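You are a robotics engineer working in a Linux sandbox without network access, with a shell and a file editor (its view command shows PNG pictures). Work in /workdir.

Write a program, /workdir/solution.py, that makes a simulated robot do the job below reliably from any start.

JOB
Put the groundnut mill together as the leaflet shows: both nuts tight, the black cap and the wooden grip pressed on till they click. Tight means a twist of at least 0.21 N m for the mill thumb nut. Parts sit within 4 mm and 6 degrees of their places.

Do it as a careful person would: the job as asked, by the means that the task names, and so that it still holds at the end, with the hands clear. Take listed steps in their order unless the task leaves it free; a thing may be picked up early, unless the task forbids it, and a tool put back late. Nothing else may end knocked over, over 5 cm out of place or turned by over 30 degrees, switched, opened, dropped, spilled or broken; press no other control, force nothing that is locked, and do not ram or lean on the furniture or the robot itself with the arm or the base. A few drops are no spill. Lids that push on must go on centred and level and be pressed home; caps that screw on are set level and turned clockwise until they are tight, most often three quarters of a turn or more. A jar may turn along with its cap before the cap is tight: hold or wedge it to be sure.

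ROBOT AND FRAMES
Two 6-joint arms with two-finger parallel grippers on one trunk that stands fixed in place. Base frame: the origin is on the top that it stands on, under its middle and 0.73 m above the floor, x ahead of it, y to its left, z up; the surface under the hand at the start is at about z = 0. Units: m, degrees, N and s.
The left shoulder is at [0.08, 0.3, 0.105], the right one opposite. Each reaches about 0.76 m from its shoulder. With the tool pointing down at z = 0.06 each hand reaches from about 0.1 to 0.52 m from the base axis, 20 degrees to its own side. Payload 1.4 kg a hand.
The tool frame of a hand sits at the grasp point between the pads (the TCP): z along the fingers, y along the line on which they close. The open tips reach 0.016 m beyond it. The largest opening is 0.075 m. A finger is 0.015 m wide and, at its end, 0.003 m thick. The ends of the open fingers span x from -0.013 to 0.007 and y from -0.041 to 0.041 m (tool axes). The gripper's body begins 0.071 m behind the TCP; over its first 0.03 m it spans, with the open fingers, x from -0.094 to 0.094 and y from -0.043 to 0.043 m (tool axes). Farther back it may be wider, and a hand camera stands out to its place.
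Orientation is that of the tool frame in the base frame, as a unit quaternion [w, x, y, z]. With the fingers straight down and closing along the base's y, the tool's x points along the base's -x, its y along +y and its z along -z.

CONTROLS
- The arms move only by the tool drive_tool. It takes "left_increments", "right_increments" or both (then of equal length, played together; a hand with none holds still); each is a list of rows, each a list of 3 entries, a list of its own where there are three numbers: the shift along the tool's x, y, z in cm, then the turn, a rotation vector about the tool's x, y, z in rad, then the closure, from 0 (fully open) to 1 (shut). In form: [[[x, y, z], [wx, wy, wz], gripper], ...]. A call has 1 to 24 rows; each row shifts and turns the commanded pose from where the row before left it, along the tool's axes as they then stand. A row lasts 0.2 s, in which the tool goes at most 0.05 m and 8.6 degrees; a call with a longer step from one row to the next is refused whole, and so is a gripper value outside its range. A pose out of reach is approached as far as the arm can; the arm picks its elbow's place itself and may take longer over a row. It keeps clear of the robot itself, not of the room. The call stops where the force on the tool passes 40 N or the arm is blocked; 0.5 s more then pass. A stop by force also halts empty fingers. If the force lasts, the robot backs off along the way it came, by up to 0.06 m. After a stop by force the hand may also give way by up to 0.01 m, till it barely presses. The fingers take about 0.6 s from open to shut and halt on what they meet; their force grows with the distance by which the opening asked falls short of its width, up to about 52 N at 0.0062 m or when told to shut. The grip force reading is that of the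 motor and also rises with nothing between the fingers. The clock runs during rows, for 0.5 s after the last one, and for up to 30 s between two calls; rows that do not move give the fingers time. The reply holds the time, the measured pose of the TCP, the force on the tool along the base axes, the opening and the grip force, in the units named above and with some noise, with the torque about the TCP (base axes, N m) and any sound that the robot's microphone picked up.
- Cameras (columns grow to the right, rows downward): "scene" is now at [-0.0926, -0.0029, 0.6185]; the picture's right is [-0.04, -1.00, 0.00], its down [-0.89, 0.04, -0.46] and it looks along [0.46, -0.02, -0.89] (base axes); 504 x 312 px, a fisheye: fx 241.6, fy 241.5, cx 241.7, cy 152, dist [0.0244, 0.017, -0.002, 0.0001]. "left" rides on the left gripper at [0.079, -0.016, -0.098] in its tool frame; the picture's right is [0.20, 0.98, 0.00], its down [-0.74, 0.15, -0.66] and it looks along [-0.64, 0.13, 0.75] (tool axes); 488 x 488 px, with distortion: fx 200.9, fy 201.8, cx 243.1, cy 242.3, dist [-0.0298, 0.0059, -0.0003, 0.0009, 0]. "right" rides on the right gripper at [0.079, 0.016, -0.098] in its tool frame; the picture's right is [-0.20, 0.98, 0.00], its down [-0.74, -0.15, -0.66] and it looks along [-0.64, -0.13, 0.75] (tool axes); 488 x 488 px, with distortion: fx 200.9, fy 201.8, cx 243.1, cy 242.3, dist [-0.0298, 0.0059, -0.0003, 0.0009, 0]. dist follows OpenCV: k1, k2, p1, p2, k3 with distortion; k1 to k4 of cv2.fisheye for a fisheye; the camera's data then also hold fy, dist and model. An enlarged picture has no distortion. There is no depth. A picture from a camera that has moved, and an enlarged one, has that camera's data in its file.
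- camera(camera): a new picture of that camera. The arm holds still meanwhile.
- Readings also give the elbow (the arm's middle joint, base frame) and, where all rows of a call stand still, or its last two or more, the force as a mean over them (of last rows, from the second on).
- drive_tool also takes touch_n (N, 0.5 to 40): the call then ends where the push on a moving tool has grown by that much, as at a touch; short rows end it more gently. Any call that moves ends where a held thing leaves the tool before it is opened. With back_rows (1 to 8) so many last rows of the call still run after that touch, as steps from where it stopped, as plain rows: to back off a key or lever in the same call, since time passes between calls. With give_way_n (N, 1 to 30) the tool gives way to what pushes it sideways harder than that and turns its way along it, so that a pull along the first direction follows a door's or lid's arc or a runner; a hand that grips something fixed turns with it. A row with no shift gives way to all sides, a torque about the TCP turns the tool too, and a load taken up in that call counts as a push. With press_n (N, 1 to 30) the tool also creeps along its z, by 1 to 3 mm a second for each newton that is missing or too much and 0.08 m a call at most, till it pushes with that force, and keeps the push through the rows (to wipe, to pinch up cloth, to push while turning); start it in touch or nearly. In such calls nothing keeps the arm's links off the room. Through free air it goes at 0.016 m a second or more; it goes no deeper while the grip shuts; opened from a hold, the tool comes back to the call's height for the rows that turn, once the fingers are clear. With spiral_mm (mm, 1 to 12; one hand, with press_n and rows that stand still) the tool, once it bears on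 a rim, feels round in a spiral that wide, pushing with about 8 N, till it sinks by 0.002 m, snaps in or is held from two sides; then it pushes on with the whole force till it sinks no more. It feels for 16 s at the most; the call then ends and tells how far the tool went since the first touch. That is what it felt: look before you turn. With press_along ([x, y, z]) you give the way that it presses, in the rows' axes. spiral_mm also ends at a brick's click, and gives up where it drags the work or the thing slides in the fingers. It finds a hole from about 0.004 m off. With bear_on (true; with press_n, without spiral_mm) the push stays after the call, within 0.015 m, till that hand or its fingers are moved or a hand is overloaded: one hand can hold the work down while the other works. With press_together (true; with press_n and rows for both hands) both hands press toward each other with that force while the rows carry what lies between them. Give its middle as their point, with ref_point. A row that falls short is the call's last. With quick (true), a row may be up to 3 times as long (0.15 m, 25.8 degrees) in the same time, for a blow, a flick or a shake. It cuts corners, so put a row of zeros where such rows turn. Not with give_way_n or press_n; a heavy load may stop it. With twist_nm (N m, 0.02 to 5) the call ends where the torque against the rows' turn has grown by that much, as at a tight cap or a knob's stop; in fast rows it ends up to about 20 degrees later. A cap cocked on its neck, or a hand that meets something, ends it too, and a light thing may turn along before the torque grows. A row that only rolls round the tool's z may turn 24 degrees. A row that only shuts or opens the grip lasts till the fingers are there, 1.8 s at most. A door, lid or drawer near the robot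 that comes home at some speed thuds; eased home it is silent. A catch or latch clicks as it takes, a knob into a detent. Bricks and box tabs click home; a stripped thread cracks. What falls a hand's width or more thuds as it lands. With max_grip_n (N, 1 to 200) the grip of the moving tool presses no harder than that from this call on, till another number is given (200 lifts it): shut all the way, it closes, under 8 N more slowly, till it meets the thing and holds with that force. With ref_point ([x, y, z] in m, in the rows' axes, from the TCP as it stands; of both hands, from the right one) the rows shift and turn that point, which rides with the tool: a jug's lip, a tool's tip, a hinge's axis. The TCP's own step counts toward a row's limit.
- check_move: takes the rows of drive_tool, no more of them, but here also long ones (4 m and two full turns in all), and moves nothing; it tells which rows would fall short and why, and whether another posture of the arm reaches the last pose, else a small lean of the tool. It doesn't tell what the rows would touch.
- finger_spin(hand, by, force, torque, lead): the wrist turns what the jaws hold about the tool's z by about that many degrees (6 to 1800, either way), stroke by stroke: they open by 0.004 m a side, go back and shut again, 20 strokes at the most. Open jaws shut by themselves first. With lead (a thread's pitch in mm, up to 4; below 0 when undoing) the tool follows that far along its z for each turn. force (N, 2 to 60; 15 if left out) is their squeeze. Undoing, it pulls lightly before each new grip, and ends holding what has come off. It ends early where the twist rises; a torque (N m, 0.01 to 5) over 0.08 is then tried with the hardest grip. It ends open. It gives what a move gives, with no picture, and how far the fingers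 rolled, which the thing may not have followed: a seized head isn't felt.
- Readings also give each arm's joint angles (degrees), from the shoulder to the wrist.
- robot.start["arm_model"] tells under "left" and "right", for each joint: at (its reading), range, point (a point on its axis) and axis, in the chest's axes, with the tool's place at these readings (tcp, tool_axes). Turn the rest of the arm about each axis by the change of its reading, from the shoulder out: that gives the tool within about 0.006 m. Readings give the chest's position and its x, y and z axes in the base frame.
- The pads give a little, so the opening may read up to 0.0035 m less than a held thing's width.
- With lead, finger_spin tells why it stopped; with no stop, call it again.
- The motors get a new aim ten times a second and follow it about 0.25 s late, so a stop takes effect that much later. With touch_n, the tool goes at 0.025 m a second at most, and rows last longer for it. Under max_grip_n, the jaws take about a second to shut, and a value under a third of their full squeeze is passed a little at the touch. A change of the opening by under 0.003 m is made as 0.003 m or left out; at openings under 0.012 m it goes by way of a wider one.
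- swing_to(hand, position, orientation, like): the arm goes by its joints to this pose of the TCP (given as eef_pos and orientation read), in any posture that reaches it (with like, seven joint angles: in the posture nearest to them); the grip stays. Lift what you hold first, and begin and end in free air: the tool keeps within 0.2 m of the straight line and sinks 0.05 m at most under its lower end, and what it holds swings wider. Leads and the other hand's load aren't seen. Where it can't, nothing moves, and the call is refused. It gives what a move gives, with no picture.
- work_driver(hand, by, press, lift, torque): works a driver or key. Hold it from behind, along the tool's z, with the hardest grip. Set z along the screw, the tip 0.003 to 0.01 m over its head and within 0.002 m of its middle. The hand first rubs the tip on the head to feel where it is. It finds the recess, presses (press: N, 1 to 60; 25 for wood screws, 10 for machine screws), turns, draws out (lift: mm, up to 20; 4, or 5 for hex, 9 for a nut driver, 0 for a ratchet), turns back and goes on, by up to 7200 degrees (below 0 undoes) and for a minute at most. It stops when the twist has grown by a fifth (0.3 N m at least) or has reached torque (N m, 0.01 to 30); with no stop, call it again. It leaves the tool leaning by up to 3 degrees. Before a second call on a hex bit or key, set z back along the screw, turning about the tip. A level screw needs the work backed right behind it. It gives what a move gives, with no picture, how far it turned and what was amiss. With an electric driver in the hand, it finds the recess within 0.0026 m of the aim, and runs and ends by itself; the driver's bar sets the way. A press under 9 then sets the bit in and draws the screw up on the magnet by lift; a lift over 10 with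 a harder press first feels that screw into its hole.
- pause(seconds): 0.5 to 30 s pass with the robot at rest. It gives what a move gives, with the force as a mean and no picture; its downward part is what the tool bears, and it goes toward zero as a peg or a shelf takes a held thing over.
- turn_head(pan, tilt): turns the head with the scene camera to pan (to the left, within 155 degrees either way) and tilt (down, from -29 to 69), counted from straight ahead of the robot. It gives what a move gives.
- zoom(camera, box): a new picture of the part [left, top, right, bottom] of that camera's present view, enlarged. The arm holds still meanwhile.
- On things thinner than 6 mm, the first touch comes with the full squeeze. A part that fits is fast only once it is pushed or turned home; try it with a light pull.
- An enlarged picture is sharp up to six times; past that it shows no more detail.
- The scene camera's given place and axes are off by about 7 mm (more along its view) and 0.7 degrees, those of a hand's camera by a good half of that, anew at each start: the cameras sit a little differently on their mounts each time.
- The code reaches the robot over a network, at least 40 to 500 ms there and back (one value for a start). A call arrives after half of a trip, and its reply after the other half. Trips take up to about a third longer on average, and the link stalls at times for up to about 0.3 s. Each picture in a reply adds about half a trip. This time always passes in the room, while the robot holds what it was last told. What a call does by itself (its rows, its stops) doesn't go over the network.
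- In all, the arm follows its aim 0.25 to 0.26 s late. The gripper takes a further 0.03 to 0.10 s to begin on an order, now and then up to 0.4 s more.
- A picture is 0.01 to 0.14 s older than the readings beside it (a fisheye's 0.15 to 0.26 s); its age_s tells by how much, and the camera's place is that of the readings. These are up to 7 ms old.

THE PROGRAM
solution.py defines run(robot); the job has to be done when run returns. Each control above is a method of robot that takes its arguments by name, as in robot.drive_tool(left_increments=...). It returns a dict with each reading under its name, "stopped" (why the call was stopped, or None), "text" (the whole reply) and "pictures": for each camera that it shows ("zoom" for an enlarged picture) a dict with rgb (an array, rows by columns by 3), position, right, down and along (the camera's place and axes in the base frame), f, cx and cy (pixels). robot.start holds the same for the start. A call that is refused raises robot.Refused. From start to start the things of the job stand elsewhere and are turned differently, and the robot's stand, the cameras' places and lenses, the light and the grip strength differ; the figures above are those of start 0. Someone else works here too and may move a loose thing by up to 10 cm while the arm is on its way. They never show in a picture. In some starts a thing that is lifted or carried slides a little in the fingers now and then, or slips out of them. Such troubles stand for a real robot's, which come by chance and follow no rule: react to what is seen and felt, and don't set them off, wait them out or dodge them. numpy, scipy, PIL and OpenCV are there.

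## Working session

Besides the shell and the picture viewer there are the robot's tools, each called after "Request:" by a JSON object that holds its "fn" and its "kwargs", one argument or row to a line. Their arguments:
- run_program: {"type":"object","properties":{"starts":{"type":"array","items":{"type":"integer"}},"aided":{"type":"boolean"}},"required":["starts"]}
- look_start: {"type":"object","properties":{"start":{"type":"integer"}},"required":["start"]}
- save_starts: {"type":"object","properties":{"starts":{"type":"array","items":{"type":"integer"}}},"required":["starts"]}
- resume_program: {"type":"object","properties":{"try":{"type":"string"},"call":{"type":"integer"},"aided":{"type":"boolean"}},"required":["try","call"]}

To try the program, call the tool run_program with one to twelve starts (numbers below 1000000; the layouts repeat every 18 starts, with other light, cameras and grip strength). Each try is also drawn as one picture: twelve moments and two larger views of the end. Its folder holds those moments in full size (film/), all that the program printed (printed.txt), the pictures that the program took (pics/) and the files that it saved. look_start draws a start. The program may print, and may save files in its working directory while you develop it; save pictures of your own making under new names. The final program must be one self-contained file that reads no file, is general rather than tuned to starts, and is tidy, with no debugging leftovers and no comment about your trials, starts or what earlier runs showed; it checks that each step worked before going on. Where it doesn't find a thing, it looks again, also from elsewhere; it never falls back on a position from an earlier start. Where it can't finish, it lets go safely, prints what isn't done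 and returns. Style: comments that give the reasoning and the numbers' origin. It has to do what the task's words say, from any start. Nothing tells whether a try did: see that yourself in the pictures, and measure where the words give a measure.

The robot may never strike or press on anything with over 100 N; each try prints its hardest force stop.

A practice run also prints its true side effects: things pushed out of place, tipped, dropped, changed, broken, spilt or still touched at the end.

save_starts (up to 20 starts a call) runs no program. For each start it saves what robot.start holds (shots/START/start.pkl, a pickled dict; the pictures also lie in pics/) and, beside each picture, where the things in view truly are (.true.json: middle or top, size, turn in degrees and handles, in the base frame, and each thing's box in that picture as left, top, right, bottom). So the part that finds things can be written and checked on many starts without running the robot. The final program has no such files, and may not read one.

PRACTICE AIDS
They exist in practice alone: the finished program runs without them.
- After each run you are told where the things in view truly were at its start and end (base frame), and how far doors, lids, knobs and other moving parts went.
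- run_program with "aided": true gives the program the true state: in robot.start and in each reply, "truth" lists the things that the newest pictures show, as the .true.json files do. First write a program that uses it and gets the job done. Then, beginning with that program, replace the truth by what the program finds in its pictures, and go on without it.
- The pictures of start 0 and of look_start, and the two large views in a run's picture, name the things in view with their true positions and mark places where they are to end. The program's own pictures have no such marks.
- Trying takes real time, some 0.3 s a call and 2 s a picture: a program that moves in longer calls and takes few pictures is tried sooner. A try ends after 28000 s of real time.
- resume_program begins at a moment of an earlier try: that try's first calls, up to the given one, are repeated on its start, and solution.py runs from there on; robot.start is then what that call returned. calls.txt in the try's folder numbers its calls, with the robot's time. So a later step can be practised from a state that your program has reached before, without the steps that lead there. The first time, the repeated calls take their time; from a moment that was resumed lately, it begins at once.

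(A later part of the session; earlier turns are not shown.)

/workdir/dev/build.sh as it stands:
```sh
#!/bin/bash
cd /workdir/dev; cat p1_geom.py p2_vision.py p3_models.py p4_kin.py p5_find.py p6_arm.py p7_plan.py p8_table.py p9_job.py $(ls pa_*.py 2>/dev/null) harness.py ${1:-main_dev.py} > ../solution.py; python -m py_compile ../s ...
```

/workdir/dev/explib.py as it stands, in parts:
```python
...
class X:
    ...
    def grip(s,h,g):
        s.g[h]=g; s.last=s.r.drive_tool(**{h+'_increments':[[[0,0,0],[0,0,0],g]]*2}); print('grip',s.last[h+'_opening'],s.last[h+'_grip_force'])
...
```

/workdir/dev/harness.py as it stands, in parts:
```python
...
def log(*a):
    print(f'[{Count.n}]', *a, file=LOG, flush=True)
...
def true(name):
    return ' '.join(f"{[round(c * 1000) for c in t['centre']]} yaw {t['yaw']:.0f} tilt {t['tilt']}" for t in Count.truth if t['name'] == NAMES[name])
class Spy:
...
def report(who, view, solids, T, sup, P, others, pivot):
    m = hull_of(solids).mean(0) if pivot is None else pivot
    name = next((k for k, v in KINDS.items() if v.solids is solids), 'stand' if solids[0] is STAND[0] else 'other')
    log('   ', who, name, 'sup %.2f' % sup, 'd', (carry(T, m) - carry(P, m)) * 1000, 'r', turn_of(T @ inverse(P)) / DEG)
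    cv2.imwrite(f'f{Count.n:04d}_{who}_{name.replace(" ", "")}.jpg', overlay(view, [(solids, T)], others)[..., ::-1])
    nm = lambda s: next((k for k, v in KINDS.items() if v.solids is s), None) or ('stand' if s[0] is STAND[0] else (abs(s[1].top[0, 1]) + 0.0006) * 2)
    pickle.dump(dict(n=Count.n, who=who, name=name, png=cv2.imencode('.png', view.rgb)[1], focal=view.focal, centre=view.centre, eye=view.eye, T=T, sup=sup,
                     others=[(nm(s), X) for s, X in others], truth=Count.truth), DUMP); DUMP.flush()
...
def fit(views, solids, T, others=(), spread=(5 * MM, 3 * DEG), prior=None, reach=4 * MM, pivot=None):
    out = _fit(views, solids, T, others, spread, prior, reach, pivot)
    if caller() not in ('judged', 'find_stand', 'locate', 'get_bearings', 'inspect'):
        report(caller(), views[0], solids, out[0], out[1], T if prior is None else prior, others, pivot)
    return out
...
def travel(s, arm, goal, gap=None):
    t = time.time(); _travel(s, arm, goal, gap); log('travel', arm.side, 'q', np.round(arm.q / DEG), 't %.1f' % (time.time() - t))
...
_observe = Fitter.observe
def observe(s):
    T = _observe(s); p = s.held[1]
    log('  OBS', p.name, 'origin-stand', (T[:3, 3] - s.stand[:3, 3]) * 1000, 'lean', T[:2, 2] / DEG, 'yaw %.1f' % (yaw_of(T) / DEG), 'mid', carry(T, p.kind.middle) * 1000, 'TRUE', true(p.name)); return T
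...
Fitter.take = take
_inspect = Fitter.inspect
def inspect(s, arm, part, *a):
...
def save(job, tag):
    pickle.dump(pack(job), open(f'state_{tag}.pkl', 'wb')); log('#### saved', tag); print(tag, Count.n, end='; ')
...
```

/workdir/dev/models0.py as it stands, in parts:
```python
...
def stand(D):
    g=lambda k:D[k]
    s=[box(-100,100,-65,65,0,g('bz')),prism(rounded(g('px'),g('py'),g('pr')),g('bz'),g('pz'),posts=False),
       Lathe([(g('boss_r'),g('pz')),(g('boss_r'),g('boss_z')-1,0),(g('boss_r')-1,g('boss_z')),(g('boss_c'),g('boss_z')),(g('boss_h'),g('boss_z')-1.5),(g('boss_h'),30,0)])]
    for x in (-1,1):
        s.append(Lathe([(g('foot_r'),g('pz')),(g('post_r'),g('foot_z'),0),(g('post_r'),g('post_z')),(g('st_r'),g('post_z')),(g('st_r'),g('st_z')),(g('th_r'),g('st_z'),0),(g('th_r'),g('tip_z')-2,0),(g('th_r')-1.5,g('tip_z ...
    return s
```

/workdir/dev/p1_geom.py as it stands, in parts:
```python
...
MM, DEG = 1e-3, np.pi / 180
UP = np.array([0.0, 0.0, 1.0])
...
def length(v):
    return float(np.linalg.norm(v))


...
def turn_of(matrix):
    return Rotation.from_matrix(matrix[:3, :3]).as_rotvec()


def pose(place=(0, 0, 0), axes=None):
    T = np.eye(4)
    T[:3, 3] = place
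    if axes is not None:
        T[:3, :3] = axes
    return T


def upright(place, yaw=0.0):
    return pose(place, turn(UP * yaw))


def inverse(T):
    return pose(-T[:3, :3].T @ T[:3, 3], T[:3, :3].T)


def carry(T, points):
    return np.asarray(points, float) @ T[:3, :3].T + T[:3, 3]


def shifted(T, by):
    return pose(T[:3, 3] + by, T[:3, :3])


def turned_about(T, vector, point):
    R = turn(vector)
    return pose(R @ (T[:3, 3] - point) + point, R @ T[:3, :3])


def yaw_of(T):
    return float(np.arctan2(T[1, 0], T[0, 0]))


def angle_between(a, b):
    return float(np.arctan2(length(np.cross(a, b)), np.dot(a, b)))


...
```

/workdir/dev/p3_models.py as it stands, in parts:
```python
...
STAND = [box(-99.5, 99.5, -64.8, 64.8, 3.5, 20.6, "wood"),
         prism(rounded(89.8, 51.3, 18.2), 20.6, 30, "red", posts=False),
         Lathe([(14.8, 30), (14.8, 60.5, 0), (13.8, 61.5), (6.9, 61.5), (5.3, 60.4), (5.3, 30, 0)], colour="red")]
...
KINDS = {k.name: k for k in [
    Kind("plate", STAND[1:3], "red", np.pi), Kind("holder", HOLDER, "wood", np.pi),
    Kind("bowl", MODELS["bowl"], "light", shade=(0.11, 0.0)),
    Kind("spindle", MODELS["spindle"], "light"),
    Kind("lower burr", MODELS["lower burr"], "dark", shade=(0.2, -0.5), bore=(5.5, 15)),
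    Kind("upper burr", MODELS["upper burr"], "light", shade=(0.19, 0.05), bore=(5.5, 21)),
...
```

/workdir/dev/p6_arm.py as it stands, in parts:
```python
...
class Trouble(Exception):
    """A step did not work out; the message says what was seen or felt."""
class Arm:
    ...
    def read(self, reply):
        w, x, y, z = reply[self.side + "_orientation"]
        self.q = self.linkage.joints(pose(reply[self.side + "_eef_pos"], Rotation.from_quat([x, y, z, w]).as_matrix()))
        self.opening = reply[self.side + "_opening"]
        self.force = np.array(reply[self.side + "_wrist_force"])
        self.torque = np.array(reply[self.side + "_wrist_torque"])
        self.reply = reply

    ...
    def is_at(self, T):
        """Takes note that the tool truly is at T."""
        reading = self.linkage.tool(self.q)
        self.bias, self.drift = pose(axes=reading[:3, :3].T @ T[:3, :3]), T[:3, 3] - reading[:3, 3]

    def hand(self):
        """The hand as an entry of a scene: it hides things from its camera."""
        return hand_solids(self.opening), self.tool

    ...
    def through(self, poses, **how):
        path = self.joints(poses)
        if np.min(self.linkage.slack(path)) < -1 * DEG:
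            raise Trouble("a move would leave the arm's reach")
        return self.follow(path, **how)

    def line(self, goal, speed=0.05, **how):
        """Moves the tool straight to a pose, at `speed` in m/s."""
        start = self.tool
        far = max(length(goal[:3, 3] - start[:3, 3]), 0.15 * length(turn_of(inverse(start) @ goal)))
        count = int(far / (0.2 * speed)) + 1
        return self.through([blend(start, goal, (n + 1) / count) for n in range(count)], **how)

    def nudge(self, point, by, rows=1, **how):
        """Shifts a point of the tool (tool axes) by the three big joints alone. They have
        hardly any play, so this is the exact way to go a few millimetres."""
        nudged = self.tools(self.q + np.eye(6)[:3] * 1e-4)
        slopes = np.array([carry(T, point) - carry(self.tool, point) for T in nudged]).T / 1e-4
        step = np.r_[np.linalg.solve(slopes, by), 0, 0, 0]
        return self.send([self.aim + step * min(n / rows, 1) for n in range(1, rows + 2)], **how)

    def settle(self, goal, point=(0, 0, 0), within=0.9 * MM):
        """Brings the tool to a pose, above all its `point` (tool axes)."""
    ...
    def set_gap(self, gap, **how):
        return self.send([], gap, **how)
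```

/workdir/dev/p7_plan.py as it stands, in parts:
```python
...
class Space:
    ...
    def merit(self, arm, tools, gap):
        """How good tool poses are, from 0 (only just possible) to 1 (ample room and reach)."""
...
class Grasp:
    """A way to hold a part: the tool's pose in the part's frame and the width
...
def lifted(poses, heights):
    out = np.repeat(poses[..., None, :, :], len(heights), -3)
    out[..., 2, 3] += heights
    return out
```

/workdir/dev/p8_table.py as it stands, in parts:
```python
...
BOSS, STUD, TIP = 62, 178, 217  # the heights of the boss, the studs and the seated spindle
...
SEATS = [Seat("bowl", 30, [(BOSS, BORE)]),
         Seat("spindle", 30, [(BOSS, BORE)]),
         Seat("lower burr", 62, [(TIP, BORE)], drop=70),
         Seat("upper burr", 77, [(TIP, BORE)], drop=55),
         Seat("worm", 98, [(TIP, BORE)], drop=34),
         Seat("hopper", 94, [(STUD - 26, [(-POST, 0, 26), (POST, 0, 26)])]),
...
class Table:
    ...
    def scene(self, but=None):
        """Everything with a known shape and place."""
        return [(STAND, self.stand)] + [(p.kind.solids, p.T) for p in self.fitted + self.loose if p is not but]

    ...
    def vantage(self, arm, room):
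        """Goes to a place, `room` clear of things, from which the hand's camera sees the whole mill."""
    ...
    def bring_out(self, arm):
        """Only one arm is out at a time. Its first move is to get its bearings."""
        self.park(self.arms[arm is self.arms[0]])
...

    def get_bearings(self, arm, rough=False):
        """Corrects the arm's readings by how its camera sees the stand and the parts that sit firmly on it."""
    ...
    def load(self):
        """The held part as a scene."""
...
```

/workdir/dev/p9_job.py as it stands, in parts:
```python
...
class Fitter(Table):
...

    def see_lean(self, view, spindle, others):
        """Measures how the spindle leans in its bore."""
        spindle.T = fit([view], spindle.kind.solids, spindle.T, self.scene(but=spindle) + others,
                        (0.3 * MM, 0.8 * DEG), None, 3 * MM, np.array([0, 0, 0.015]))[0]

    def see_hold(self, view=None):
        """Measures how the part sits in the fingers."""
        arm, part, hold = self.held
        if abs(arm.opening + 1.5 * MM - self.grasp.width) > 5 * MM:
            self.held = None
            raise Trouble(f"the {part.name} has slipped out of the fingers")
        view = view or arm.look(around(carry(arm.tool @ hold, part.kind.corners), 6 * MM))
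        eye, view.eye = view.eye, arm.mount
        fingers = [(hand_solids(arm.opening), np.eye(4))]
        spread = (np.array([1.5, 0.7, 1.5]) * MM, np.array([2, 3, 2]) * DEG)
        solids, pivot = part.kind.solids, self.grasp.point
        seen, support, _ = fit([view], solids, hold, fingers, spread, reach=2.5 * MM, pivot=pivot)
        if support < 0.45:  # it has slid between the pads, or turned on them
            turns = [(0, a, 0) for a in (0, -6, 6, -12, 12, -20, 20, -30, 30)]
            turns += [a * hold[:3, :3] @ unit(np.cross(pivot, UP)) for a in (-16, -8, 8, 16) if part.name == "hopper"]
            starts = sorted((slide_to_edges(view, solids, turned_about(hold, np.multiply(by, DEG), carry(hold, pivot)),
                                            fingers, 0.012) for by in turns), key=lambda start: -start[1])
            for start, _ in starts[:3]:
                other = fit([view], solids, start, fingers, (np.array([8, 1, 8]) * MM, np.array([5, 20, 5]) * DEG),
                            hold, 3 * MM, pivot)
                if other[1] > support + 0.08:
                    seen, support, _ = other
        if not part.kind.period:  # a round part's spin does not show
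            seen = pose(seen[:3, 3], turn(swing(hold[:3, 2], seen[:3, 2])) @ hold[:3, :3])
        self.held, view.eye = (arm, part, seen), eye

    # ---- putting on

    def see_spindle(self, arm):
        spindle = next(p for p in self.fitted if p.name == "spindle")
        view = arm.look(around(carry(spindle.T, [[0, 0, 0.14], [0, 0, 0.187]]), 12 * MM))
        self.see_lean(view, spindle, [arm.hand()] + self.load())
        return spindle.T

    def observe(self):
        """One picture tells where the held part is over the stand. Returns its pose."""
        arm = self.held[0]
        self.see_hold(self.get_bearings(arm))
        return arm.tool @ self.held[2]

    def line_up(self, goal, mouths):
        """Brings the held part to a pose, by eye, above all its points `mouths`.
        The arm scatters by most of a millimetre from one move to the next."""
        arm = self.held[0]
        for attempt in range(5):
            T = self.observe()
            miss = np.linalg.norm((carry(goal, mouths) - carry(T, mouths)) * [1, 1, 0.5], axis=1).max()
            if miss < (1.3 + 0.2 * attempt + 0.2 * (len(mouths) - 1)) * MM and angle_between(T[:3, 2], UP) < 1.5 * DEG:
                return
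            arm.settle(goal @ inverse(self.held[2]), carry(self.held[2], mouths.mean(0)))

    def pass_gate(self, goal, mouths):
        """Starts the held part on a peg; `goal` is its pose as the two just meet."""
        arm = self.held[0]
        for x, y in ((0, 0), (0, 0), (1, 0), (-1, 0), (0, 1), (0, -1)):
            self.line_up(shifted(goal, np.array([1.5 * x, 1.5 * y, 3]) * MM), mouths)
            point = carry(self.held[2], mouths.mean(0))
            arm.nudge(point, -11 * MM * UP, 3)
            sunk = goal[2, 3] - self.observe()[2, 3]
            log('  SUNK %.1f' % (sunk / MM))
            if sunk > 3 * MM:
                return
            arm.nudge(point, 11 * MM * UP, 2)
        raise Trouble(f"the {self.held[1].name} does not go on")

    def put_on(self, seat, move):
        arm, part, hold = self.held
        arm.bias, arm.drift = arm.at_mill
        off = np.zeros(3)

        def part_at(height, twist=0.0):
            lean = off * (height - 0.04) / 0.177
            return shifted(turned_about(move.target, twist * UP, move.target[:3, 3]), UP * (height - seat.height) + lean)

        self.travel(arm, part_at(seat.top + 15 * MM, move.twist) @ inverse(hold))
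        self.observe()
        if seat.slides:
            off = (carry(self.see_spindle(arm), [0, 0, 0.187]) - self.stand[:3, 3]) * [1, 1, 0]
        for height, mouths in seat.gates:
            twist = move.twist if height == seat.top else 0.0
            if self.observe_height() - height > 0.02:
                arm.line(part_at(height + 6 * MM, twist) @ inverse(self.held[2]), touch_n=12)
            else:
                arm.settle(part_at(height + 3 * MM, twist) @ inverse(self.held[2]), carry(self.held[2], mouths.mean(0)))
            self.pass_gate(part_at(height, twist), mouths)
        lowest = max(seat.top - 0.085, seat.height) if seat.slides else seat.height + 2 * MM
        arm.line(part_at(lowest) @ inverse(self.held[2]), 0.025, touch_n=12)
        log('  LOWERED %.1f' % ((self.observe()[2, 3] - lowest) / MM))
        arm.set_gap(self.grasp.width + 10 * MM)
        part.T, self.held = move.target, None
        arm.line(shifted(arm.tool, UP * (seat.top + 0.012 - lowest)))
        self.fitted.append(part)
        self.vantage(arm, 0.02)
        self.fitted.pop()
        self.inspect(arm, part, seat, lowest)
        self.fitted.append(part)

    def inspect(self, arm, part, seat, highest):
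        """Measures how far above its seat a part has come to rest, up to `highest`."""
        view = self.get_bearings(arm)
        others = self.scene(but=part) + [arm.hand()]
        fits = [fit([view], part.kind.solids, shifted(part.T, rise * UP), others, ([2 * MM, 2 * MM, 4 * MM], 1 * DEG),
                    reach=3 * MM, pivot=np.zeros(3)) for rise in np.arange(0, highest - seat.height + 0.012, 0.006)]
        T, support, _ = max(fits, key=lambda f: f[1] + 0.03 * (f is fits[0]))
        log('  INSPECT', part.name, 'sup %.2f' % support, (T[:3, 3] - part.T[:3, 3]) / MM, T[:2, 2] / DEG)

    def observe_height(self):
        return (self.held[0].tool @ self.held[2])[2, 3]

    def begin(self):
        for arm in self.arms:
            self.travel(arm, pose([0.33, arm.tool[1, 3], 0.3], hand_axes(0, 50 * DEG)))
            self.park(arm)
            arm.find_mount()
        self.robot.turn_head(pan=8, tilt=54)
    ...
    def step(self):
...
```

```bash
cd /workdir/dev; python - <<'E'
s=open('p9_job.py').read()
a=s.index('    def see_lean(self'); b=s.index('    def see_hold(self')
s=s[:a]+'''    def see_lean(self, view, spindle, others, upright_at=None):
        """Measures how the spindle leans in its bore. Its hexagon, whose turn is not known, is left out."""
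        shaft, hexagon, tip = spindle.kind.solids
        spindle.T = fit([view], [shaft, tip], spindle.T, self.scene(but=spindle) + [([hexagon], spindle.T)] + others,
                        (0.3 * MM, [0.8 * DEG, 0.8 * DEG, 1e-3]), upright_at, 3 * MM, np.array([0, 0, 0.015]))[0]

'''+s[b:]
a=s.index('    # ---- putting on'); b=s.index('    def inspect(self')
s=s[:a]+'''    # ---- putting on

    def see_peg(self, view, seat):
        """How far the top of the peg that takes a part is from where it should be. Seen in
        the same picture as the part, it makes up for what the bearings are off as well."""
        others = [self.held[0].hand()] + self.load()
        if seat.name == "nut":
            stud = STAND[6 if seat.place[0, 3] > 0 else 4]
            others += [([s for s in STAND if s is not stud], self.stand)] + self.scene()[1:]
            return (fit([view], [stud], self.stand, others, (np.array([1.5, 1.5, 0.7]) * MM, 1e-3))[0] - self.stand)[:3, 3]
        if seat.name == "grip":
            crank, pin = self.fitted[10], [0.092, 0, 0.041]
            crank.T = fit([view], crank.kind.solids, crank.T, self.scene(but=crank) + others,
                          (0.8 * MM, np.array([1, 1, 4]) * DEG), self.stand @ SEATS[10].place, pivot=np.zeros(3))[0]
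            return carry(crank.T, pin) - carry(self.stand @ SEATS[10].place, pin)
        spindle = self.fitted[1]
        self.see_lean(view, spindle, others, upright(self.stand[:3, 3] + SEATS[1].height * UP, yaw_of(spindle.T)))
        return carry(spindle.T, [0, 0, 0.187]) - self.stand[:3, 3] - TIP * MM * UP

    def observe(self, seat=None):
        """One picture tells where the held part is over the stand, or over the peg of a seat. Returns its pose."""
        arm = self.held[0]
        view = self.get_bearings(arm)
        self.see_hold(view)
        if seat:
            arm.is_at(shifted(arm.tool, -self.see_peg(view, seat)))
        return arm.tool @ self.held[2]

    def line_up(self, goal, mouths, peg):
        """Brings the held part to a pose, by eye, above all its points `mouths`.
        The arm scatters by most of a millimetre from one move to the next."""
        arm = self.held[0]
        for attempt in range(5):
            T = self.observe(peg)
            miss = np.linalg.norm((carry(goal, mouths) - carry(T, mouths)) * [1, 1, 0.5], axis=1).max()
            if miss < (1.3 + 0.2 * attempt + 0.2 * (len(mouths) - 1)) * MM and angle_between(T[:3, 2], UP) < 1.5 * DEG:
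                return
            arm.settle(goal @ inverse(self.held[2]), carry(self.held[2], mouths.mean(0)))

    def pass_gate(self, goal, mouths, peg):
        """Starts the held part on a peg; `goal` is its pose as the two just meet."""
        arm = self.held[0]
        for x, y in ((0, 0), (0, 0), (1, 0), (-1, 0), (0, 1), (0, -1)):
            self.line_up(shifted(goal, np.array([1.5 * x, 1.5 * y, 3]) * MM), mouths, peg)
            point = carry(self.held[2], mouths.mean(0))
            arm.nudge(point, -11 * MM * UP, 3)
            sunk = goal[2, 3] - self.observe()[2, 3]
            log('  SUNK %.1f' % (sunk / MM))
            if sunk > 3 * MM:
                return
            arm.nudge(point, 11 * MM * UP, 2)
        raise Trouble(f"the {self.held[1].name} does not go on")

    def put_on(self, seat, move):
        arm, part, hold = self.held
        arm.bias, arm.drift = arm.at_mill

        def part_at(height, twist=0.0):
            return shifted(turned_about(move.target, twist * UP, move.target[:3, 3]), UP * (height - seat.height))

        self.travel(arm, part_at(seat.top + 15 * MM, move.twist) @ inverse(hold))
        self.observe()
        for height, mouths in seat.gates:
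            twist = move.twist if height == seat.top else 0.0
            if self.observe_height() - height > 0.02:
                arm.line(part_at(height + 6 * MM, twist) @ inverse(self.held[2]), touch_n=12)
            else:
                arm.settle(part_at(height + 3 * MM, twist) @ inverse(self.held[2]), carry(self.held[2], mouths.mean(0)))
            self.pass_gate(part_at(height, twist), mouths, seat if len(mouths) == 1 and height > 0.1 else None)
        arm.line(part_at(seat.release) @ inverse(self.held[2]), 0.025, touch_n=12)
        log('  LOWERED %.1f' % ((self.observe()[2, 3] - seat.release) / MM))
        arm.set_gap(self.grasp.width + 10 * MM)
        part.T, self.held = move.target, None
        arm.line(shifted(arm.tool, UP * (seat.top + 0.012 - seat.release)))
        self.fitted.append(part)
        self.vantage(arm, 0.02)
        self.fitted.pop()
        self.inspect(arm, part, seat, seat.release)
        self.fitted.append(part)

'''+s[b:]
open('p9_job.py','w').write(s)
E
cat > pa_finish.py <<'E'


# ----------------------------------------------------------------------------
# Tightening the nuts, seating the crank and pressing on cap and grip.
# ----------------------------------------------------------------------------
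PITCH = 1.25 * MM  # of the M8 studs


class Assembler(Fitter):
    def widest_swivel(self, nut):
        """The arm and the tool poses, 5 degrees apart and clockwise, with which the nut
        can be turned farthest in one stroke. No arm can point straight down this high
        up, so the tilted hand swivels round the stud, where finger_spin would roll it."""
        best = None, []
        for arm in self.arms:
            space = self.space(arm, [nut])
            ahead = np.arctan2(*(nut.T[:2, 3] - arm.linkage.base[:2])[::-1])
            spun = np.array([upright(nut.T[:3, 3], ahead + a) for a in np.arange(120, -121, -5) * DEG])
            for tilt in (30, 24, 18, 12):
                tools = spun @ Grasp((0, 0, 13), 0, tilt, 29.2, depth=7).tool
                able = space.merit(arm, lifted(tools, [0, 8 * MM, 35 * MM]), 0.044).min(1) > 0.15
                runs = np.split(np.arange(len(tools)), np.flatnonzero(np.diff(able)) + 1)
                run = max((run for run in runs if able[run[0]]), key=len, default=[])[:22]
                if len(run) > len(best[1]):
                    best = arm, tools[run]
        if len(best[1]) < 6:
            raise Trouble("no arm has room to turn the nut")
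        return best

    def tighten(self, nut, seat):
        arm, tools = self.widest_swivel(nut)
        log('SWIVEL', arm.side, len(tools) * 5, np.arccos(-tools[0, 2, 2]) / DEG)
        self.bring_out(arm)
        rise = seat.release - seat.height
        self.travel(arm, shifted(tools[len(tools) // 2], (rise + 0.03) * UP), 0.044)
        self.get_bearings(arm)
        arm.settle(shifted(tools[len(tools) // 2], (rise + 0.012) * UP))
        self.get_bearings(arm)
        arm.settle(shifted(tools[len(tools) // 2], rise * UP))
        self.get_bearings(arm)
        at = len(tools) // 2
        sag = arm.sag
        for stroke in range(int(4000 / 5 / len(tools))):
            arm.through(shifted_all(tools[at::-1], rise * UP), gap=0.044, sag=sag)
            arm.settle(shifted(tools[0], rise * UP), within=1.5 * MM)
            sag = arm.sag
            stopped = arm.through(shifted_all(tools[1:], rise * UP), gap=0, twist_nm=0.25)
            at = int(np.argmin([length(turn_of(inverse(T) @ arm.tool)) for T in tools]))
            rise = max(rise - PITCH * at * 5 / 360, 0)
            log('  STROKE', stroke, at, 'rise %.1f' % (rise / MM))
            if stopped:
                arm.through(shifted_all(tools[at::-1][:len(tools) // 2][:6], rise * UP), gap=0.044, sag=sag)
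                at = max(at - 5, 0)
                arm.settle(shifted(tools[at], rise * UP))
                if self.last_twist(arm, nut):
                    break
        arm.set_gap(0.044)
        arm.line(shifted(arm.tool, 0.04 * UP))

    def last_twist(self, arm, nut):
        """Twists the nut on in slow steps until the torque is there."""
        start, sag = arm.tool, arm.sag
        for angle in np.arange(3, 31, 3) * DEG:
            arm.through([turned_about(start, -angle * UP, nut.T[:3, 3])], gap=0, sag=sag)
            log('  TWIST %.0f' % (angle / DEG), 'turned %.1f' % (turn_of(arm.tool @ inverse(start))[2] / DEG), arm.torque, arm.force)
            if arm.torque[2] > 0.5:
                return True
        return False


def shifted_all(poses, by):
    return np.array([shifted(T, by) for T in poses])
E
cat > main_dev.py <<'E'
def run(robot):
    robot = Spy(robot)
    try:
        job = Assembler(robot); job.begin(); save(job, 0)
        while len(job.fitted) < 10:
            job.step(); save(job, len(job.fitted))
            if job.fitted[-1].name == 'nut':
                job.tighten(job.fitted[-1], SEATS[len(job.fitted) - 1]); save(job, f'{len(job.fitted)}t')
            log('TRUE', [(p.name, true(p.name)) for p in job.fitted[-2:]])
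    except Exception:
        log(traceback.format_exc()); print(traceback.format_exc()[-400:])
E
python - <<'E'
s=open('/workdir/dev/harness.py').read()
s=s.replace("'stand' if solids[0] is STAND[0] else 'other')","'stand' if solids[0] is STAND[0] else 'peg')")
s=s.replace("nm = lambda s: next((k for k, v in KINDS.items() if v.solids is s), None) or ('stand' if s[0] is STAND[0] else (abs(s[1].top[0, 1]) + 0.0006) * 2)",
"nm = lambda s: next((k for k, v in KINDS.items() if v.solids is s), None) or ('stand' if s[0] is STAND[0] else 'spindle' if len(s) == 1 else (abs(s[1].top[0, 1]) + 0.0006) * 2)")
s=s.replace("def observe(s):\n    T = _observe(s);","def observe(s, *a):\n    T = _observe(s, *a);")
s=s.replace("_inspect = Fitter.inspect","""_peg = Fitter.see_peg
def see_peg(s, *a):
    d = _peg(s, *a); log('  PEG', d * 1000); return d
Fitter.see_peg = see_peg
_inspect = Fitter.inspect""")
open('/workdir/dev/harness.py','w').write(s)
E
./build.sh
```

```text
(no output)
```

Request:
{"fn": "run_program", "kwargs": {
  "starts": [0,1],
  "aided": true
}}

```text
start 0: the program ran to its end; ended at 1295 s after 590 calls; force stops 0; side effects: none; picture: runs/026_start0/film.png
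truly, at the start (base frame, m): paste bowl middle [0.405, 0.283, 0.017], turned -98.0 degrees; mill spindle middle [0.418, -0.19, 0.1], turned -92.0 degrees; lower burr middle [0.153, -0.037, 0.008], turned 146.0 degrees; upper burr middle [0.243, -0.178, 0.011], turned -37.0 degrees; feed worm middle [0.384, -0.265, 0.017], turned 147.0 degrees; mill hopper middle [0.219, 0.271, 0.026], turned -176.0 degrees; bridge bar middle [0.127, 0.089, 0.007], turned 143.0 degrees; spacer collar middle [0.243, -0.285, 0.015], turned 36.0 degrees; mill crank middle [0.477, 0.083, 0.021], turned 99.0 degrees; mill thumb nut middle [0.346, -0.145, 0.01], turned -18.0 degrees; mill thumb nut middle [0.45, -0.318, 0.01], turned 32.0 degrees; spindle cap middle [0.256, -0.098, 0.01], turned -14.0 degrees; crank grip middle [0.603, -0.266, 0.014], turned -25.0 degrees; little burner cap middle [0.425, -0.385, 0.008], turned -90.0 degrees; spindle holder middle [0.418, -0.19, 0.023], turned -92.0 degrees; burner crown middle [0.425, -0.48, 0.011], turned -90.0 degrees
truly, at the end (base frame, m): paste bowl middle [0.355, 0.021, 0.047], turned -128.0 degrees; mill spindle middle [0.355, 0.02, 0.124], turned -59.0 degrees; mill hopper middle [0.355, 0.021, 0.12], turned 90.0 degrees; bridge bar middle [0.355, 0.02, 0.153], turned 90.0 degrees; spacer collar middle [0.243, -0.285, 0.015], turned 36.0 degrees; mill crank middle [0.477, 0.083, 0.021], turned 99.0 degrees; mill thumb nut middle [0.355, -0.052, 0.169], turned -42.0 degrees; spindle cap middle [0.256, -0.098, 0.01], turned -14.0 degrees; crank grip middle [0.603, -0.266, 0.014], turned -25.0 degrees; square pan support middle [0.27, -0.435, 0.023], turned -90.0 degrees; burner crown middle [0.425, -0.48, 0.011], turned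 -90.0 degrees; mill stand middle [0.355, 0.02, 0.089], turned -90.0 degrees; small tomato middle [0.215, -0.59, 0.027], turned 20.0 degrees; managu ball middle [0.215, -0.669, 0.028], turned -90.0 degrees; prep board middle [0.215, -0.67, 0.004], turned -90.0 degrees; one-ring cooker middle [0.398, -0.67, 0.04], turned -90.0 degrees
0 14; 1 46; 2 80; 3 121; 4 158; 5 195; hopper: the fingers closed to 1 mm on the hopper
hopper: the hopper is not where it was
6 252; 7 297; 8 336; 8t 403; 9 430; 9t 524; collar: the collar is not where it was
collar: the collar is not where it was
collar: the collar is not where it was
collar: the collar is not where it was
collar: the collar is not where it was
collar: the collar is not where it was
Traceback (most recent call last):
  File "solution.py", line 1934, in run
    job.step(); save(job, len(job.fitted))
    ~~~~~~~~^^
  File "solution.py", line 1741, in step
    raise Trouble(f"the {name} is not fitted")
<run_path>.Trouble: the collar is not fitted

start 1: the program ran to its end; ended at 216 s after 128 calls; force stops 0; side effects: none; picture: runs/026_start1/film.png
truly, at the start (base frame, m): paste bowl middle [0.408, 0.245, 0.017], turned -64.0 degrees; mill spindle middle [0.461, -0.197, 0.1], turned -90.0 degrees; lower burr middle [0.186, -0.157, 0.008], turned 150.0 degrees; upper burr middle [0.107, 0.11, 0.011], turned -171.0 degrees; feed worm middle [0.462, -0.311, 0.017], turned 120.0 degrees; mill hopper middle [0.218, 0.294, 0.026], turned -130.0 degrees; bridge bar middle [0.198, 0.054, 0.007], turned -107.0 degrees; spacer collar middle [0.628, -0.239, 0.015], turned -133.0 degrees; mill crank middle [0.479, -0.002, 0.021], turned -90.0 degrees; mill thumb nut middle [0.314, -0.135, 0.01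], turned 94.0 degrees; mill thumb nut middle [0.465, -0.116, 0.01], turned 116.0 degrees; spindle cap middle [0.231, -0.29, 0.01], turned 120.0 degrees; crank grip middle [0.359, -0.193, 0.014], turned 180.0 degrees; little burner cap middle [0.425, -0.385, 0.008], turned -90.0 degrees; spindle holder middle [0.461, -0.197, 0.023], turned -90.0 degrees; burner crown middle [0.425, -0.48, 0.011], turned -90.0 degrees
truly, at the end (base frame, m): paste bowl middle [0.355, 0.019, 0.047], turned -84.0 degrees; mill spindle middle [0.356, 0.02, 0.124], turned -50.0 degrees; lower burr middle [0.356, 0.02, 0.07], turned 180.0 degrees; upper burr middle [0.109, 0.108, 0.011], turned -170.0 degrees; feed worm middle [0.462, -0.311, 0.017], turned 120.0 degrees; mill hopper middle [0.218, 0.294, 0.026], turned -130.0 degrees; bridge bar middle [0.198, 0.054, 0.007], turned -107.0 degrees; spacer collar middle [0.628, -0.239, 0.015], turned -133.0 degrees; mill crank middle [0.479, -0.002, 0.021], turned -90.0 degrees; mill thumb nut middle [0.465, -0.116, 0.01], turned 116.0 degrees; spindle cap middle [0.231, -0.29, 0.01], turned 120.0 degrees; mill stand middle [0.355, 0.02, 0.089], turned -90.0 degrees
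0 14; 1 46; 2 83; 3 112; upper burr: the upper burr could not be lifted
0f' % (m.twist / DEG)); return _take(s, part, m)
                                                                                                                                                                                   ~~~~~^^^^^^^^^^^^
  File "solution.py", line 1532, in take
    raise Trouble(f"the {part.name} could not be lifted")
<run_path>.Trouble: the upper burr could not be lifted
```

```bash
cd /workdir/dev; ./lg 026_start0 0 335 "  drive|get_bearings|see_hold|travel|   sag|OBS|sight|see_lean|see_peg" | cut -c1-130; ./lg 026_start1 112 130 "see_hold|   sag" | cut -c1-200 | head -30
```

```text
[14] #### saved 0
[14] === TAKE bowl left merit 0.40 at [403.19 285.36 17.02] head 0 tilt 22 -> head -30 tilt 22 pt [ 0. 0. 18.] twist 0
[40] SUNK 5.1
[42] LOWERED 0.5
[46] INSPECT bowl sup 0.74 [0.2 1.05 0.44] [0.27 0.29]
[46] #### saved 1
[46] TRUE [('bowl', '[356, 21, 47] yaw -128 tilt 0')]
[46] === TAKE spindle right merit 0.98 at [ 420.03 -187.78 99.47] head 18 tilt 28 -> head 50 tilt 28 pt [ 0. 0. 125.] twist 0
[74] SUNK 3.6
[76] LOWERED -1.1
[80] INSPECT spindle sup 0.58 [ 0.38 0.04 13.97] [0.15 0.23]
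[80] #### saved 2
[80] TRUE [('bowl', '[356, 21, 47] yaw -128 tilt 0'), ('spindle', '[355, 20, 124] yaw -61 tilt 0')]
[80] === TAKE lower burr left merit 0.95 at [153.54 -37.63 7.5 ] head -70 tilt 34 -> head -40 tilt 34 pt [0. 0. 9.] twist 0
[101] PEG [ 0.34 -0.73 0.01]
[106] PEG [ 0.94 -0.82 0.02]
[111] PEG [ 1.49 -1.17 0.04]
[113] PEG [ 0.73 -0.6 0.02]
[115] SUNK 3.7
[117] LOWERED 0.3
[121] INSPECT lower burr sup 0.53 [-0.97 -0.62 0.14] [-0.2 0.3]
[121] #### saved 3
[121] TRUE [('spindle', '[354, 20, 124] yaw -59 tilt 0'), ('lower burr', '[354, 20, 70] yaw 177 tilt 0')]
[121] === TAKE upper burr left merit 0.95 at [ 245.11 -177.52 10.49] head -70 tilt 34 -> head -40 tilt 34 pt [0. 0. 9.] twist 0
[143] PEG [ 0.76 -0.51 0.02]
[145] PEG [ 0.77 -0.63 0.02]
[150] PEG [ 0.45 -0.46 0.01]
[152] SUNK 7.8
[154] LOWERED 0.2
[158] INSPECT upper burr sup 0.62 [-0.83 -0.09 2.26] [0.24 0.09]
[158] #### saved 4
[158] TRUE [('lower burr', '[356, 20, 70] yaw 177 tilt 0'), ('upper burr', '[356, 19, 88] yaw -9 tilt 0')]
[158] === TAKE worm right merit 0.60 at [ 386.58 -262.68 16.99] head 70 tilt 34 -> head 70 tilt 34 pt [ 0. 0. 22.] twist 0
[180] PEG [ 1.74 -0.25 0. ]
[182] PEG [ 1.6 -0.61 -0. ]
[187] PEG [ 1.73 -0.23 0. ]
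[189] SUNK 3.6
[191] LOWERED -4.1
[195] INSPECT worm sup 0.59 [-0.57 -0.22 0.24] [0.05 0.18]
[195] #### saved 5
[195] TRUE [('upper burr', '[356, 19, 88] yaw -9 tilt 0'), ('worm', '[355, 21, 115] yaw 140 tilt 0')]
[195] === TAKE hopper right merit 0.83 at [217.75 271.87 26. ] head 136 tilt 42 -> head 42 tilt 42 pt [36.04 32.45 40. ] twist 0
[207] TROUBLE the fingers closed to 1 mm on the hopper
[209] === TAKE hopper right merit 0.81 at [217.75 271.87 26. ] head 138 tilt 46 -> head 42 tilt 46 pt [36.04 32.45 40. ] twist 0
[211] TROUBLE the hopper is not where it was
[220] === TAKE hopper left merit 0.75 at [215.6 286. 26.01] head 38 tilt 32 -> head -66 tilt 32 pt [-19.73 44.31 40. ] twist 0
[246] SUNK 5.6
[248] LOWERED 0.0
[252] INSPECT hopper sup 0.72 [-0.5 0.14 0.42] [0.2 0.08]
[252] #### saved 6
[252] TRUE [('worm', '[355, 21, 115] yaw 140 tilt 0'), ('hopper', '[355, 21, 120] yaw 90 tilt 0')]
[252] === TAKE bridge left merit 0.51 at [127.05 88.89 7. ] head -13 tilt 28 -> head -66 tilt 28 pt [0. 0. 8.] twist 15
[270] PEG [ 0.74 -0.88 0.02]
[274] PEG [ 0.75 -0.68 0.02]
[276] SUNK 5.3
[291] SUNK 4.6
[293] LOWERED -1.4
[297] INSPECT bridge sup 0.72 [-0.13 0.23 0.32] [-0.12 -0.08]
[297] #### saved 7
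[297] TRUE [('hopper', '[355, 21, 120] yaw 90 tilt 0'), ('bridge', '[355, 21, 153] yaw 91 tilt 0')]
[297] === TAKE nut right merit 0.91 at [ 452.63 -315.23 9.5 ] head 30 tilt 34 -> head 60 tilt 34 pt [ 0. 0. 13.] twist 0
[318] PEG [ 0.52 -0.45 -0. ]
[323] PEG [ 0.62 -0.44 -0. ]
[328] PEG [ 0.82 -0.3 0.13]
[330] SUNK 5.9
[332] LOWERED -0.7
 File "solution.py", line 1934, in run
 job.step(); save(job, len(job.fitted))
 ~~~~~~~~^^
 File "solution.py", line 1741, in step
 raise Trouble(f"the {name} is not fitted")
<run_path>.Trouble: the collar is not fitted

[112] get_bearings stand sup 0.61 d [ 1.03 -0.76 -1.73] r [ 0.4 0.33 -0.19]
[112] INSPECT lower burr sup 0.56 [0.34 0.58 1.06] [-0. 0.13]
[112] #### saved 3
[112] TRUE [('spindle', '[356, 20, 124] yaw -50 tilt 0'), ('lower burr', '[356, 20, 70] yaw 180 tilt 0')]
[112] === TAKE upper burr right merit 0.95 at [113.48 110.31 10.51] head 90 tilt 34 -> head 50 tilt 34 pt [0. 0. 9.] twist 0
[113] drive l 24 [299.8 304.8 540.5] F [0 2 3] M [-0.03 0.09 0. ] o 75.1 
[114] drive l 2 [299.8 304. 538.8] F [0 1 4] M [-0.05 0.09 -0.03] o 75.1 
[114] travel left q [ 2. 129. 74. 40. -1. -0.] t 4.7
[115] drive r 24 [231.6 63.5 194.2] F [1 0 2] M [ 0.05 -0.06 -0.03] o 74.5 
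[116] drive r 13 [ 98. 105.3 57. ] F [ 0 -2 2] M [-0.07 0.03 0.06] o 74.5 
[116] travel right q [82. 79. 99. 36. 7. -5.] t 4.8
[117] sight upper burr sup 0.51 d [ -2.13 -18.51 6.86] r [ 1.27 0.33 -0.02]
[118] drive r 2 [ 99.6 103.5 52.2] F [-1 2 -1] M [-0.12 0.03 0.06] o 74.5 
[119] drive r 2 [102.6 104.9 53.9] F [ 0 -2 -2] M [-0.03 -0.03 0.02] o 74.5 
[120] sight upper burr sup 0.45 d [2.12 0.05 0.82] r [ 0.17 0.02 -0.01]
[121] drive r 4 {'touch_n': 25} [101.6 103.2 32.7] F [ 0 -1 3] M [-0.09 0.02 -0.05] o 74.5 
[122] sight upper burr sup 0.51 d [-1.11 0.41 -1.11] r [-0.23 0.03 -0. ]
[123] drive r 2 [101.3 104.4 25.1] F [-2 -5 1] M [-0.09 -0.03 -0.01] o 74.5 
[124] drive r 2 [101.5 106.3 27.1] F [0 2 1] M [-0.07 -0.05 -0.01] o 74.5 
[125] drive r 2 [102.2 105.2 26. ] F [0 4 0] M [-0.05 -0.02 -0.01] o 74.5 
[126] drive r 2 [101.8 105.2 26.3] F [ 0 4 -2] M [-0.01 -0.02 0.01] o 74.5 
[127] drive r 1 [102. 105.1 26.4] F [1 7 1] M [-0.07 0.04 0. ] o 54.8 
[128] drive r 7 [101. 103. 83.4] F [0 0 0] M [-0.03 0.01 0.03] o 0.0 stopped in row 7 (right hand): the held thing left the tool; the commanded pose is now the measured o
[128] TROUBLE the upper burr could not be lifted
[128] Traceback (most recent call last):
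```

```bash
cd /workdir/runs; ls -l --time-style=full-iso 026_start0/state* 026_start1/state* 026_start0/film.png 026_start1/film.png | awk '{print $7,$9}' | sort; ls -l --time-style=full-iso 026_start0/*.jpg | awk '{print $7,$9}' | sort | sed -n '1p;$p'; head -5 026_start0/calls.txt; grep -o "t [0-9.]*$" 026_start0/log.txt | awk '{s+=$2} END {print s, NR}'; nproc; cd ../dev;  ./lg 026_start0 335 600 "  drive|get_bearings|see_hold|travel|   sag|OBS|see_lean|see_peg|PEG" | cut -c1-130 | head -120
```

```text
00:00:00.000000000 026_start0/film.png
00:00:00.000000000 026_start1/film.png
02:52:49.835335829 026_start0/state_0.pkl
02:52:50.093798614 026_start1/state_0.pkl
02:53:54.391231185 026_start0/state_1.pkl
02:53:58.090155937 026_start1/state_1.pkl
02:54:49.932025617 026_start0/state_2.pkl
02:54:58.823680716 026_start1/state_2.pkl
02:55:46.671942106 026_start1/state_3.pkl
02:55:48.985177573 026_start0/state_3.pkl
02:56:42.776038157 026_start0/state_4.pkl
02:57:45.764014567 026_start0/state_5.pkl
02:59:15.410844481 026_start0/state_6.pkl
03:00:50.853050870 026_start0/state_7.pkl
03:01:54.082146319 026_start0/state_8.pkl
03:13:33.846144517 026_start0/state_8t.pkl
03:14:18.872028071 026_start0/state_9.pkl
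03:25:31.142697230 026_start0/state_9t.pkl
02:52:57.873460197 026_start0/f0016_get_bearings_stand.jpg
03:14:31.785471103 026_start0/f0440_get_bearings_stand.jpg
1 3.4 s drive_tool
2 6.6 s drive_tool
3 6.6 s zoom
4 10.1 s drive_tool
5 13.6 s drive_tool
317.7 129
2
[336] INSPECT nut sup 0.62 [1.03 0.19 6.61] [-0.24 -0.26]
[336] #### saved 8
[336] SWIVEL left 110 29.99999999999999
[348] STROKE 0 21 rise 7.6
[352] STROKE 1 21 rise 7.3
[355] STROKE 2 21 rise 6.9
[357] STROKE 3 21 rise 6.5
[359] STROKE 4 21 rise 6.2
[361] STROKE 5 21 rise 5.8
[363] STROKE 6 21 rise 5.4
[365] STROKE 7 21 rise 5.1
[367] STROKE 8 21 rise 4.7
[369] STROKE 9 21 rise 4.4
[371] STROKE 10 21 rise 4.0
[373] STROKE 11 21 rise 3.6
[375] STROKE 12 21 rise 3.3
[377] STROKE 13 21 rise 2.9
[379] STROKE 14 21 rise 2.5
[381] STROKE 15 21 rise 2.2
[383] STROKE 16 21 rise 1.8
[385] STROKE 17 21 rise 1.4
[387] STROKE 18 21 rise 1.1
[389] STROKE 19 21 rise 0.7
[392] STROKE 20 18 rise 0.4
[395] TWIST 3 turned -2.7 [-0.11 0.02 0.14] [-2.1 0.5 -1. ]
[396] TWIST 6 turned -6.6 [-0.14 0.06 0. ] [-3.7 1. -2.6]
[397] TWIST 9 turned -9.2 [0.05 0.06 0.04] [ 1.1 -1.4 0. ]
[398] TWIST 12 turned -11.0 [ 0.11 -0.12 0.37] [-5. -0.5 -2.7]
[399] TWIST 15 turned -13.4 [ 0.16 -0.04 0.42] [ 2.4 -4.3 0.6]
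[400] TWIST 18 turned -15.8 [0.05 0.07 0.49] [-4.4 -0.7 -1.8]
[401] TWIST 21 turned -18.7 [0.09 0.02 0.6 ] [-5.6 0.3 -1.9]
[403] #### saved 8t
[403] TRUE [('bridge', '[355, 20, 153] yaw 90 tilt 0'), ('nut', '[346, -145, 10] yaw -18 tilt 0 [355, 92, 169] yaw 48 tilt 0')]
[403] === TAKE nut left merit 0.96 at [ 347.12 -143.63 9.5 ] head -40 tilt 28 -> head -50 tilt 28 pt [ 0. 0. 13.] twist 0
[406] sight nut sup 0.46 d [-7.38 4.85 6.5 ] r [-0.03 0.03 0.01]
[408] sight nut sup 0.41 d [-1.47 -0.95 0.19] r [ 0.03 -0. -0.01]
[410] sight nut sup 0.46 d [-1.14 0.19 -1.87] r [0.01 0.08 0.02]
[424] SUNK 4.0
[426] LOWERED -0.8
[430] INSPECT nut sup 0.59 [ 0.23 -0.57 7.64] [0.11 0.36]
[430] #### saved 9
[430] SWIVEL right 110 29.99999999999999
[443] STROKE 0 21 rise 7.6
[445] STROKE 1 21 rise 7.3
[447] STROKE 2 21 rise 6.9
[449] STROKE 3 21 rise 6.5
[451] STROKE 4 21 rise 6.2
[454] STROKE 5 21 rise 5.8
[456] STROKE 6 21 rise 5.4
[458] STROKE 7 21 rise 5.1
[460] STROKE 8 21 rise 4.7
[462] STROKE 9 21 rise 4.4
[465] STROKE 10 21 rise 4.0
[467] STROKE 11 21 rise 3.6
[469] STROKE 12 21 rise 3.3
[471] STROKE 13 21 rise 2.9
[473] STROKE 14 21 rise 2.5
[476] STROKE 15 21 rise 2.2
[478] STROKE 16 21 rise 1.8
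[480] STROKE 17 21 rise 1.4
[483] STROKE 18 21 rise 1.1
[485] STROKE 19 21 rise 0.7
[487] STROKE 20 21 rise 0.3
[489] STROKE 21 11 rise 0.2
[495] TWIST 3 turned -0.9 [ 0.01 -0.13 0.36] [3.7 1.3 1. ]
[496] TWIST 6 turned -3.7 [-0.1 -0.07 0.43] [4.6 2.6 3. ]
[497] TWIST 9 turned -6.6 [-0.16 -0.11 0.39] [6.4 2.9 3.5]
[498] TWIST 12 turned -10.1 [-0.14 -0.1 0.3 ] [5.1 2.4 3.5]
[499] TWIST 15 turned -13.7 [-0.08 -0.12 0.22] [6. 3.4 3.5]
[500] TWIST 18 turned -17.1 [-0.06 -0.09 0.13] [3.8 2. 1.6]
[501] TWIST 21 turned -19.8 [-0.07 0.03 0.25] [2.9 1.3 2.7]
[502] TWIST 24 turned -24.2 [-0.05 0.11 -0.09] [5.5 3.1 3.7]
[503] TWIST 27 turned -25.8 [0.18 0.16 0.31] [3.6 0.7 2.7]
[504] TWIST 30 turned -28.1 [0.12 0.15 0.44] [ 3.9 -0.4 0.3]
[509] STROKE 22 4 rise 0.1
[515] TWIST 3 turned -1.2 [ 0.12 -0.4 0.24] [5.9 2.6 1.5]
[516] TWIST 6 turned -4.8 [ 0.08 -0.45 0.05] [5.5 4.1 1.1]
[517] TWIST 9 turned -8.5 [ 0.02 -0.43 -0.11] [5.4 4.7 1.3]
[518] TWIST 12 turned -11.1 [-0.02 -0.43 0.01] [4.7 4.6 1.2]
[519] TWIST 15 turned -13.9 [ 0.01 -0.45 0.1 ] [ 2. 2.9 -0.3]
[520] TWIST 18 turned -16.2 [-0.01 -0.37 0.23] [5. 4.5 0.1]
[521] TWIST 21 turned -18.6 [-0.04 -0.35 0.45] [5.7 4.5 1.6]
[522] TWIST 24 turned -21.0 [ 0.02 -0.21 0.6 ] [6.6 4. 1.5]
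[524] #### saved 9t
[524] TRUE [('nut', '[355, -52, 169] yaw -42 tilt 0 [355, 92, 169] yaw 48 tilt 0'), ('nut', '[355, -52, 169] yaw -42 tilt 0 [355, 
[524] === TAKE collar left merit 0.46 at [ 245.81 -284.15 14.99] head -70 tilt 43 -> head -40 tilt 43 pt [ 0. 0. 19.] twist 0
[528] TROUBLE the collar is not where it was
[538] === TAKE collar left merit 0.46 at [ 245.77 -284.07 14.99] head -70 tilt 43 -> head -40 tilt 43 pt [ 0. 0. 19.] twist 0
[541] TROUBLE the collar is not where it was
[550] === TAKE collar left merit 0.46 at [ 245.79 -284.11 14.99] head -70 tilt 43 -> head -40 tilt 43 pt [ 0. 0. 19.] twist 0
[553] TROUBLE the collar is not where it was
[562] === TAKE collar left merit 0.46 at [ 245.75 -284.06 14.99] head -70 tilt 43 -> head -40 tilt 43 pt [ 0. 0. 19.] twist 0
[565] TROUBLE the collar is not where it was
[574] === TAKE collar left merit 0.46 at [ 245.81 -284.1 14.99] head -70 tilt 43 -> head -40 tilt 43 pt [ 0. 0. 19.] twist 0
[577] TROUBLE the collar is not where it was
[586] === TAKE collar left merit 0.46 at [ 245.84 -284.14 14.99] head -70 tilt 43 -> head -40 tilt 43 pt [ 0. 0. 19.] twist 0
[589] TROUBLE the collar is not where it was
[590] Traceback (most recent call last):
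```

```bash
cd /workdir/dev; ./lg 026_start0 195 212 "see_hold|   sag" | cut -c1-150; ls ../runs/026_start0/pics | wc -l;  ls ../runs/026_start0/pics | tail -3; ls ../runs/026_start0/ | grep -E "f020|f052"; ./pic 026_start0 500 3 f020 pics/528 pics/0528
```

```text
[195] get_bearings stand sup 0.60 d [-0.18 1.11 -1.74] r [ 1.01 1.78 -0.21]
[195] INSPECT worm sup 0.59 [-0.57 -0.22 0.24] [0.05 0.18]
[195] #### saved 5
[195] TRUE [('upper burr', '[356, 19, 88] yaw -9 tilt 0'), ('worm', '[355, 21, 115] yaw 140 tilt 0')]
[195] === TAKE hopper right merit 0.83 at [217.75 271.87 26. ] head 136 tilt 42 -> head 42 tilt 42 pt [36.04 32.45 40. ] twist 0
[196] drive r 24 [171.1 236.6 99.3] F [-1 -3 2] M [-0.14 0.02 -0.1 ] o 33.9 
[196] travel right q [ 72. 53. 55. 54. 32. -58.] t 3.6
[197] sight hopper sup 0.28 d [ 2.72 0.02 -1.63] r [ 0.56 -0.09 1.63]
[198] drive r 5 [150.9 260.2 80.8] F [2 3 2] M [-0.07 0.06 0.08] o 33.9 
[199] drive r 2 [150.6 262.3 81.8] F [-1 -7 -1] M [-0.03 0.07 0.07] o 33.9 
[200] sight hopper sup 0.26 d [ 1.95 1.46 -0.76] r [0.41 0.77 5.03]
[201] drive r 5 {'touch_n': 25} [162.2 263.6 53.1] F [ -4 -10 -2] M [ 0.04 -0.07 -0.09] o 33.9 
[202] sight hopper sup 0.31 d [-3.75 -3.74 5.24] r [-2.08 -0.37 -1.09]
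[203] drive r 2 [159.3 263.2 56.5] F [ -3 -10 -1] M [ 0.12 -0.02 0.06] o 33.9 
[204] drive r 2 [158.6 263.5 54.8] F [ -4 -11 -2] M [0.09 0.01 0.06] o 33.9 
[205] drive r 2 [158.7 263.2 55.2] F [-2 -9 -2] M [ 0.12 -0.02 0.1 ] o 33.9 
[206] drive r 2 [158.8 263.9 56. ] F [ -2 -10 -2] M [ 0.13 -0.04 0.09] o 33.9 
[207] drive r 1 [159.4 266.4 60.5] F [2 2 8] M [-0.04 -0.15 -0.1 ] o 1.1 
[207] TROUBLE the fingers closed to 1 mm on the hopper
[208] drive r 1 [159.9 265.5 58.2] F [ 0 -2 2] M [0.02 0.08 0.06] o 13.2 
[209] drive r 5 [160.2 265.2 87.4] F [ -4 -12 -3] M [ 0.12 -0.06 0.06] o 13.2 
[209] === TAKE hopper right merit 0.81 at [217.75 271.87 26. ] head 138 tilt 46 -> head 42 tilt 46 pt [36.04 32.45 40. ] twist 0
[210] drive r 8 [172. 234.1 92.9] F [4 8 0] M [-0.13 0.02 -0.07] o 33.2 
[210] travel right q [ 71. 52. 56. 52. 38. -60.] t 1.5
[211] TROUBLE the hopper is not where it was
[212] drive r 1 [171.2 233.9 92.6] F [4 9 1] M [-0.14 0. -0.08] o 45.1 
330
643_zoom.png
646_zoom.json
646_zoom.png
f0200_sight_hopper.jpg
f0202_sight_hopper.jpg
2
```

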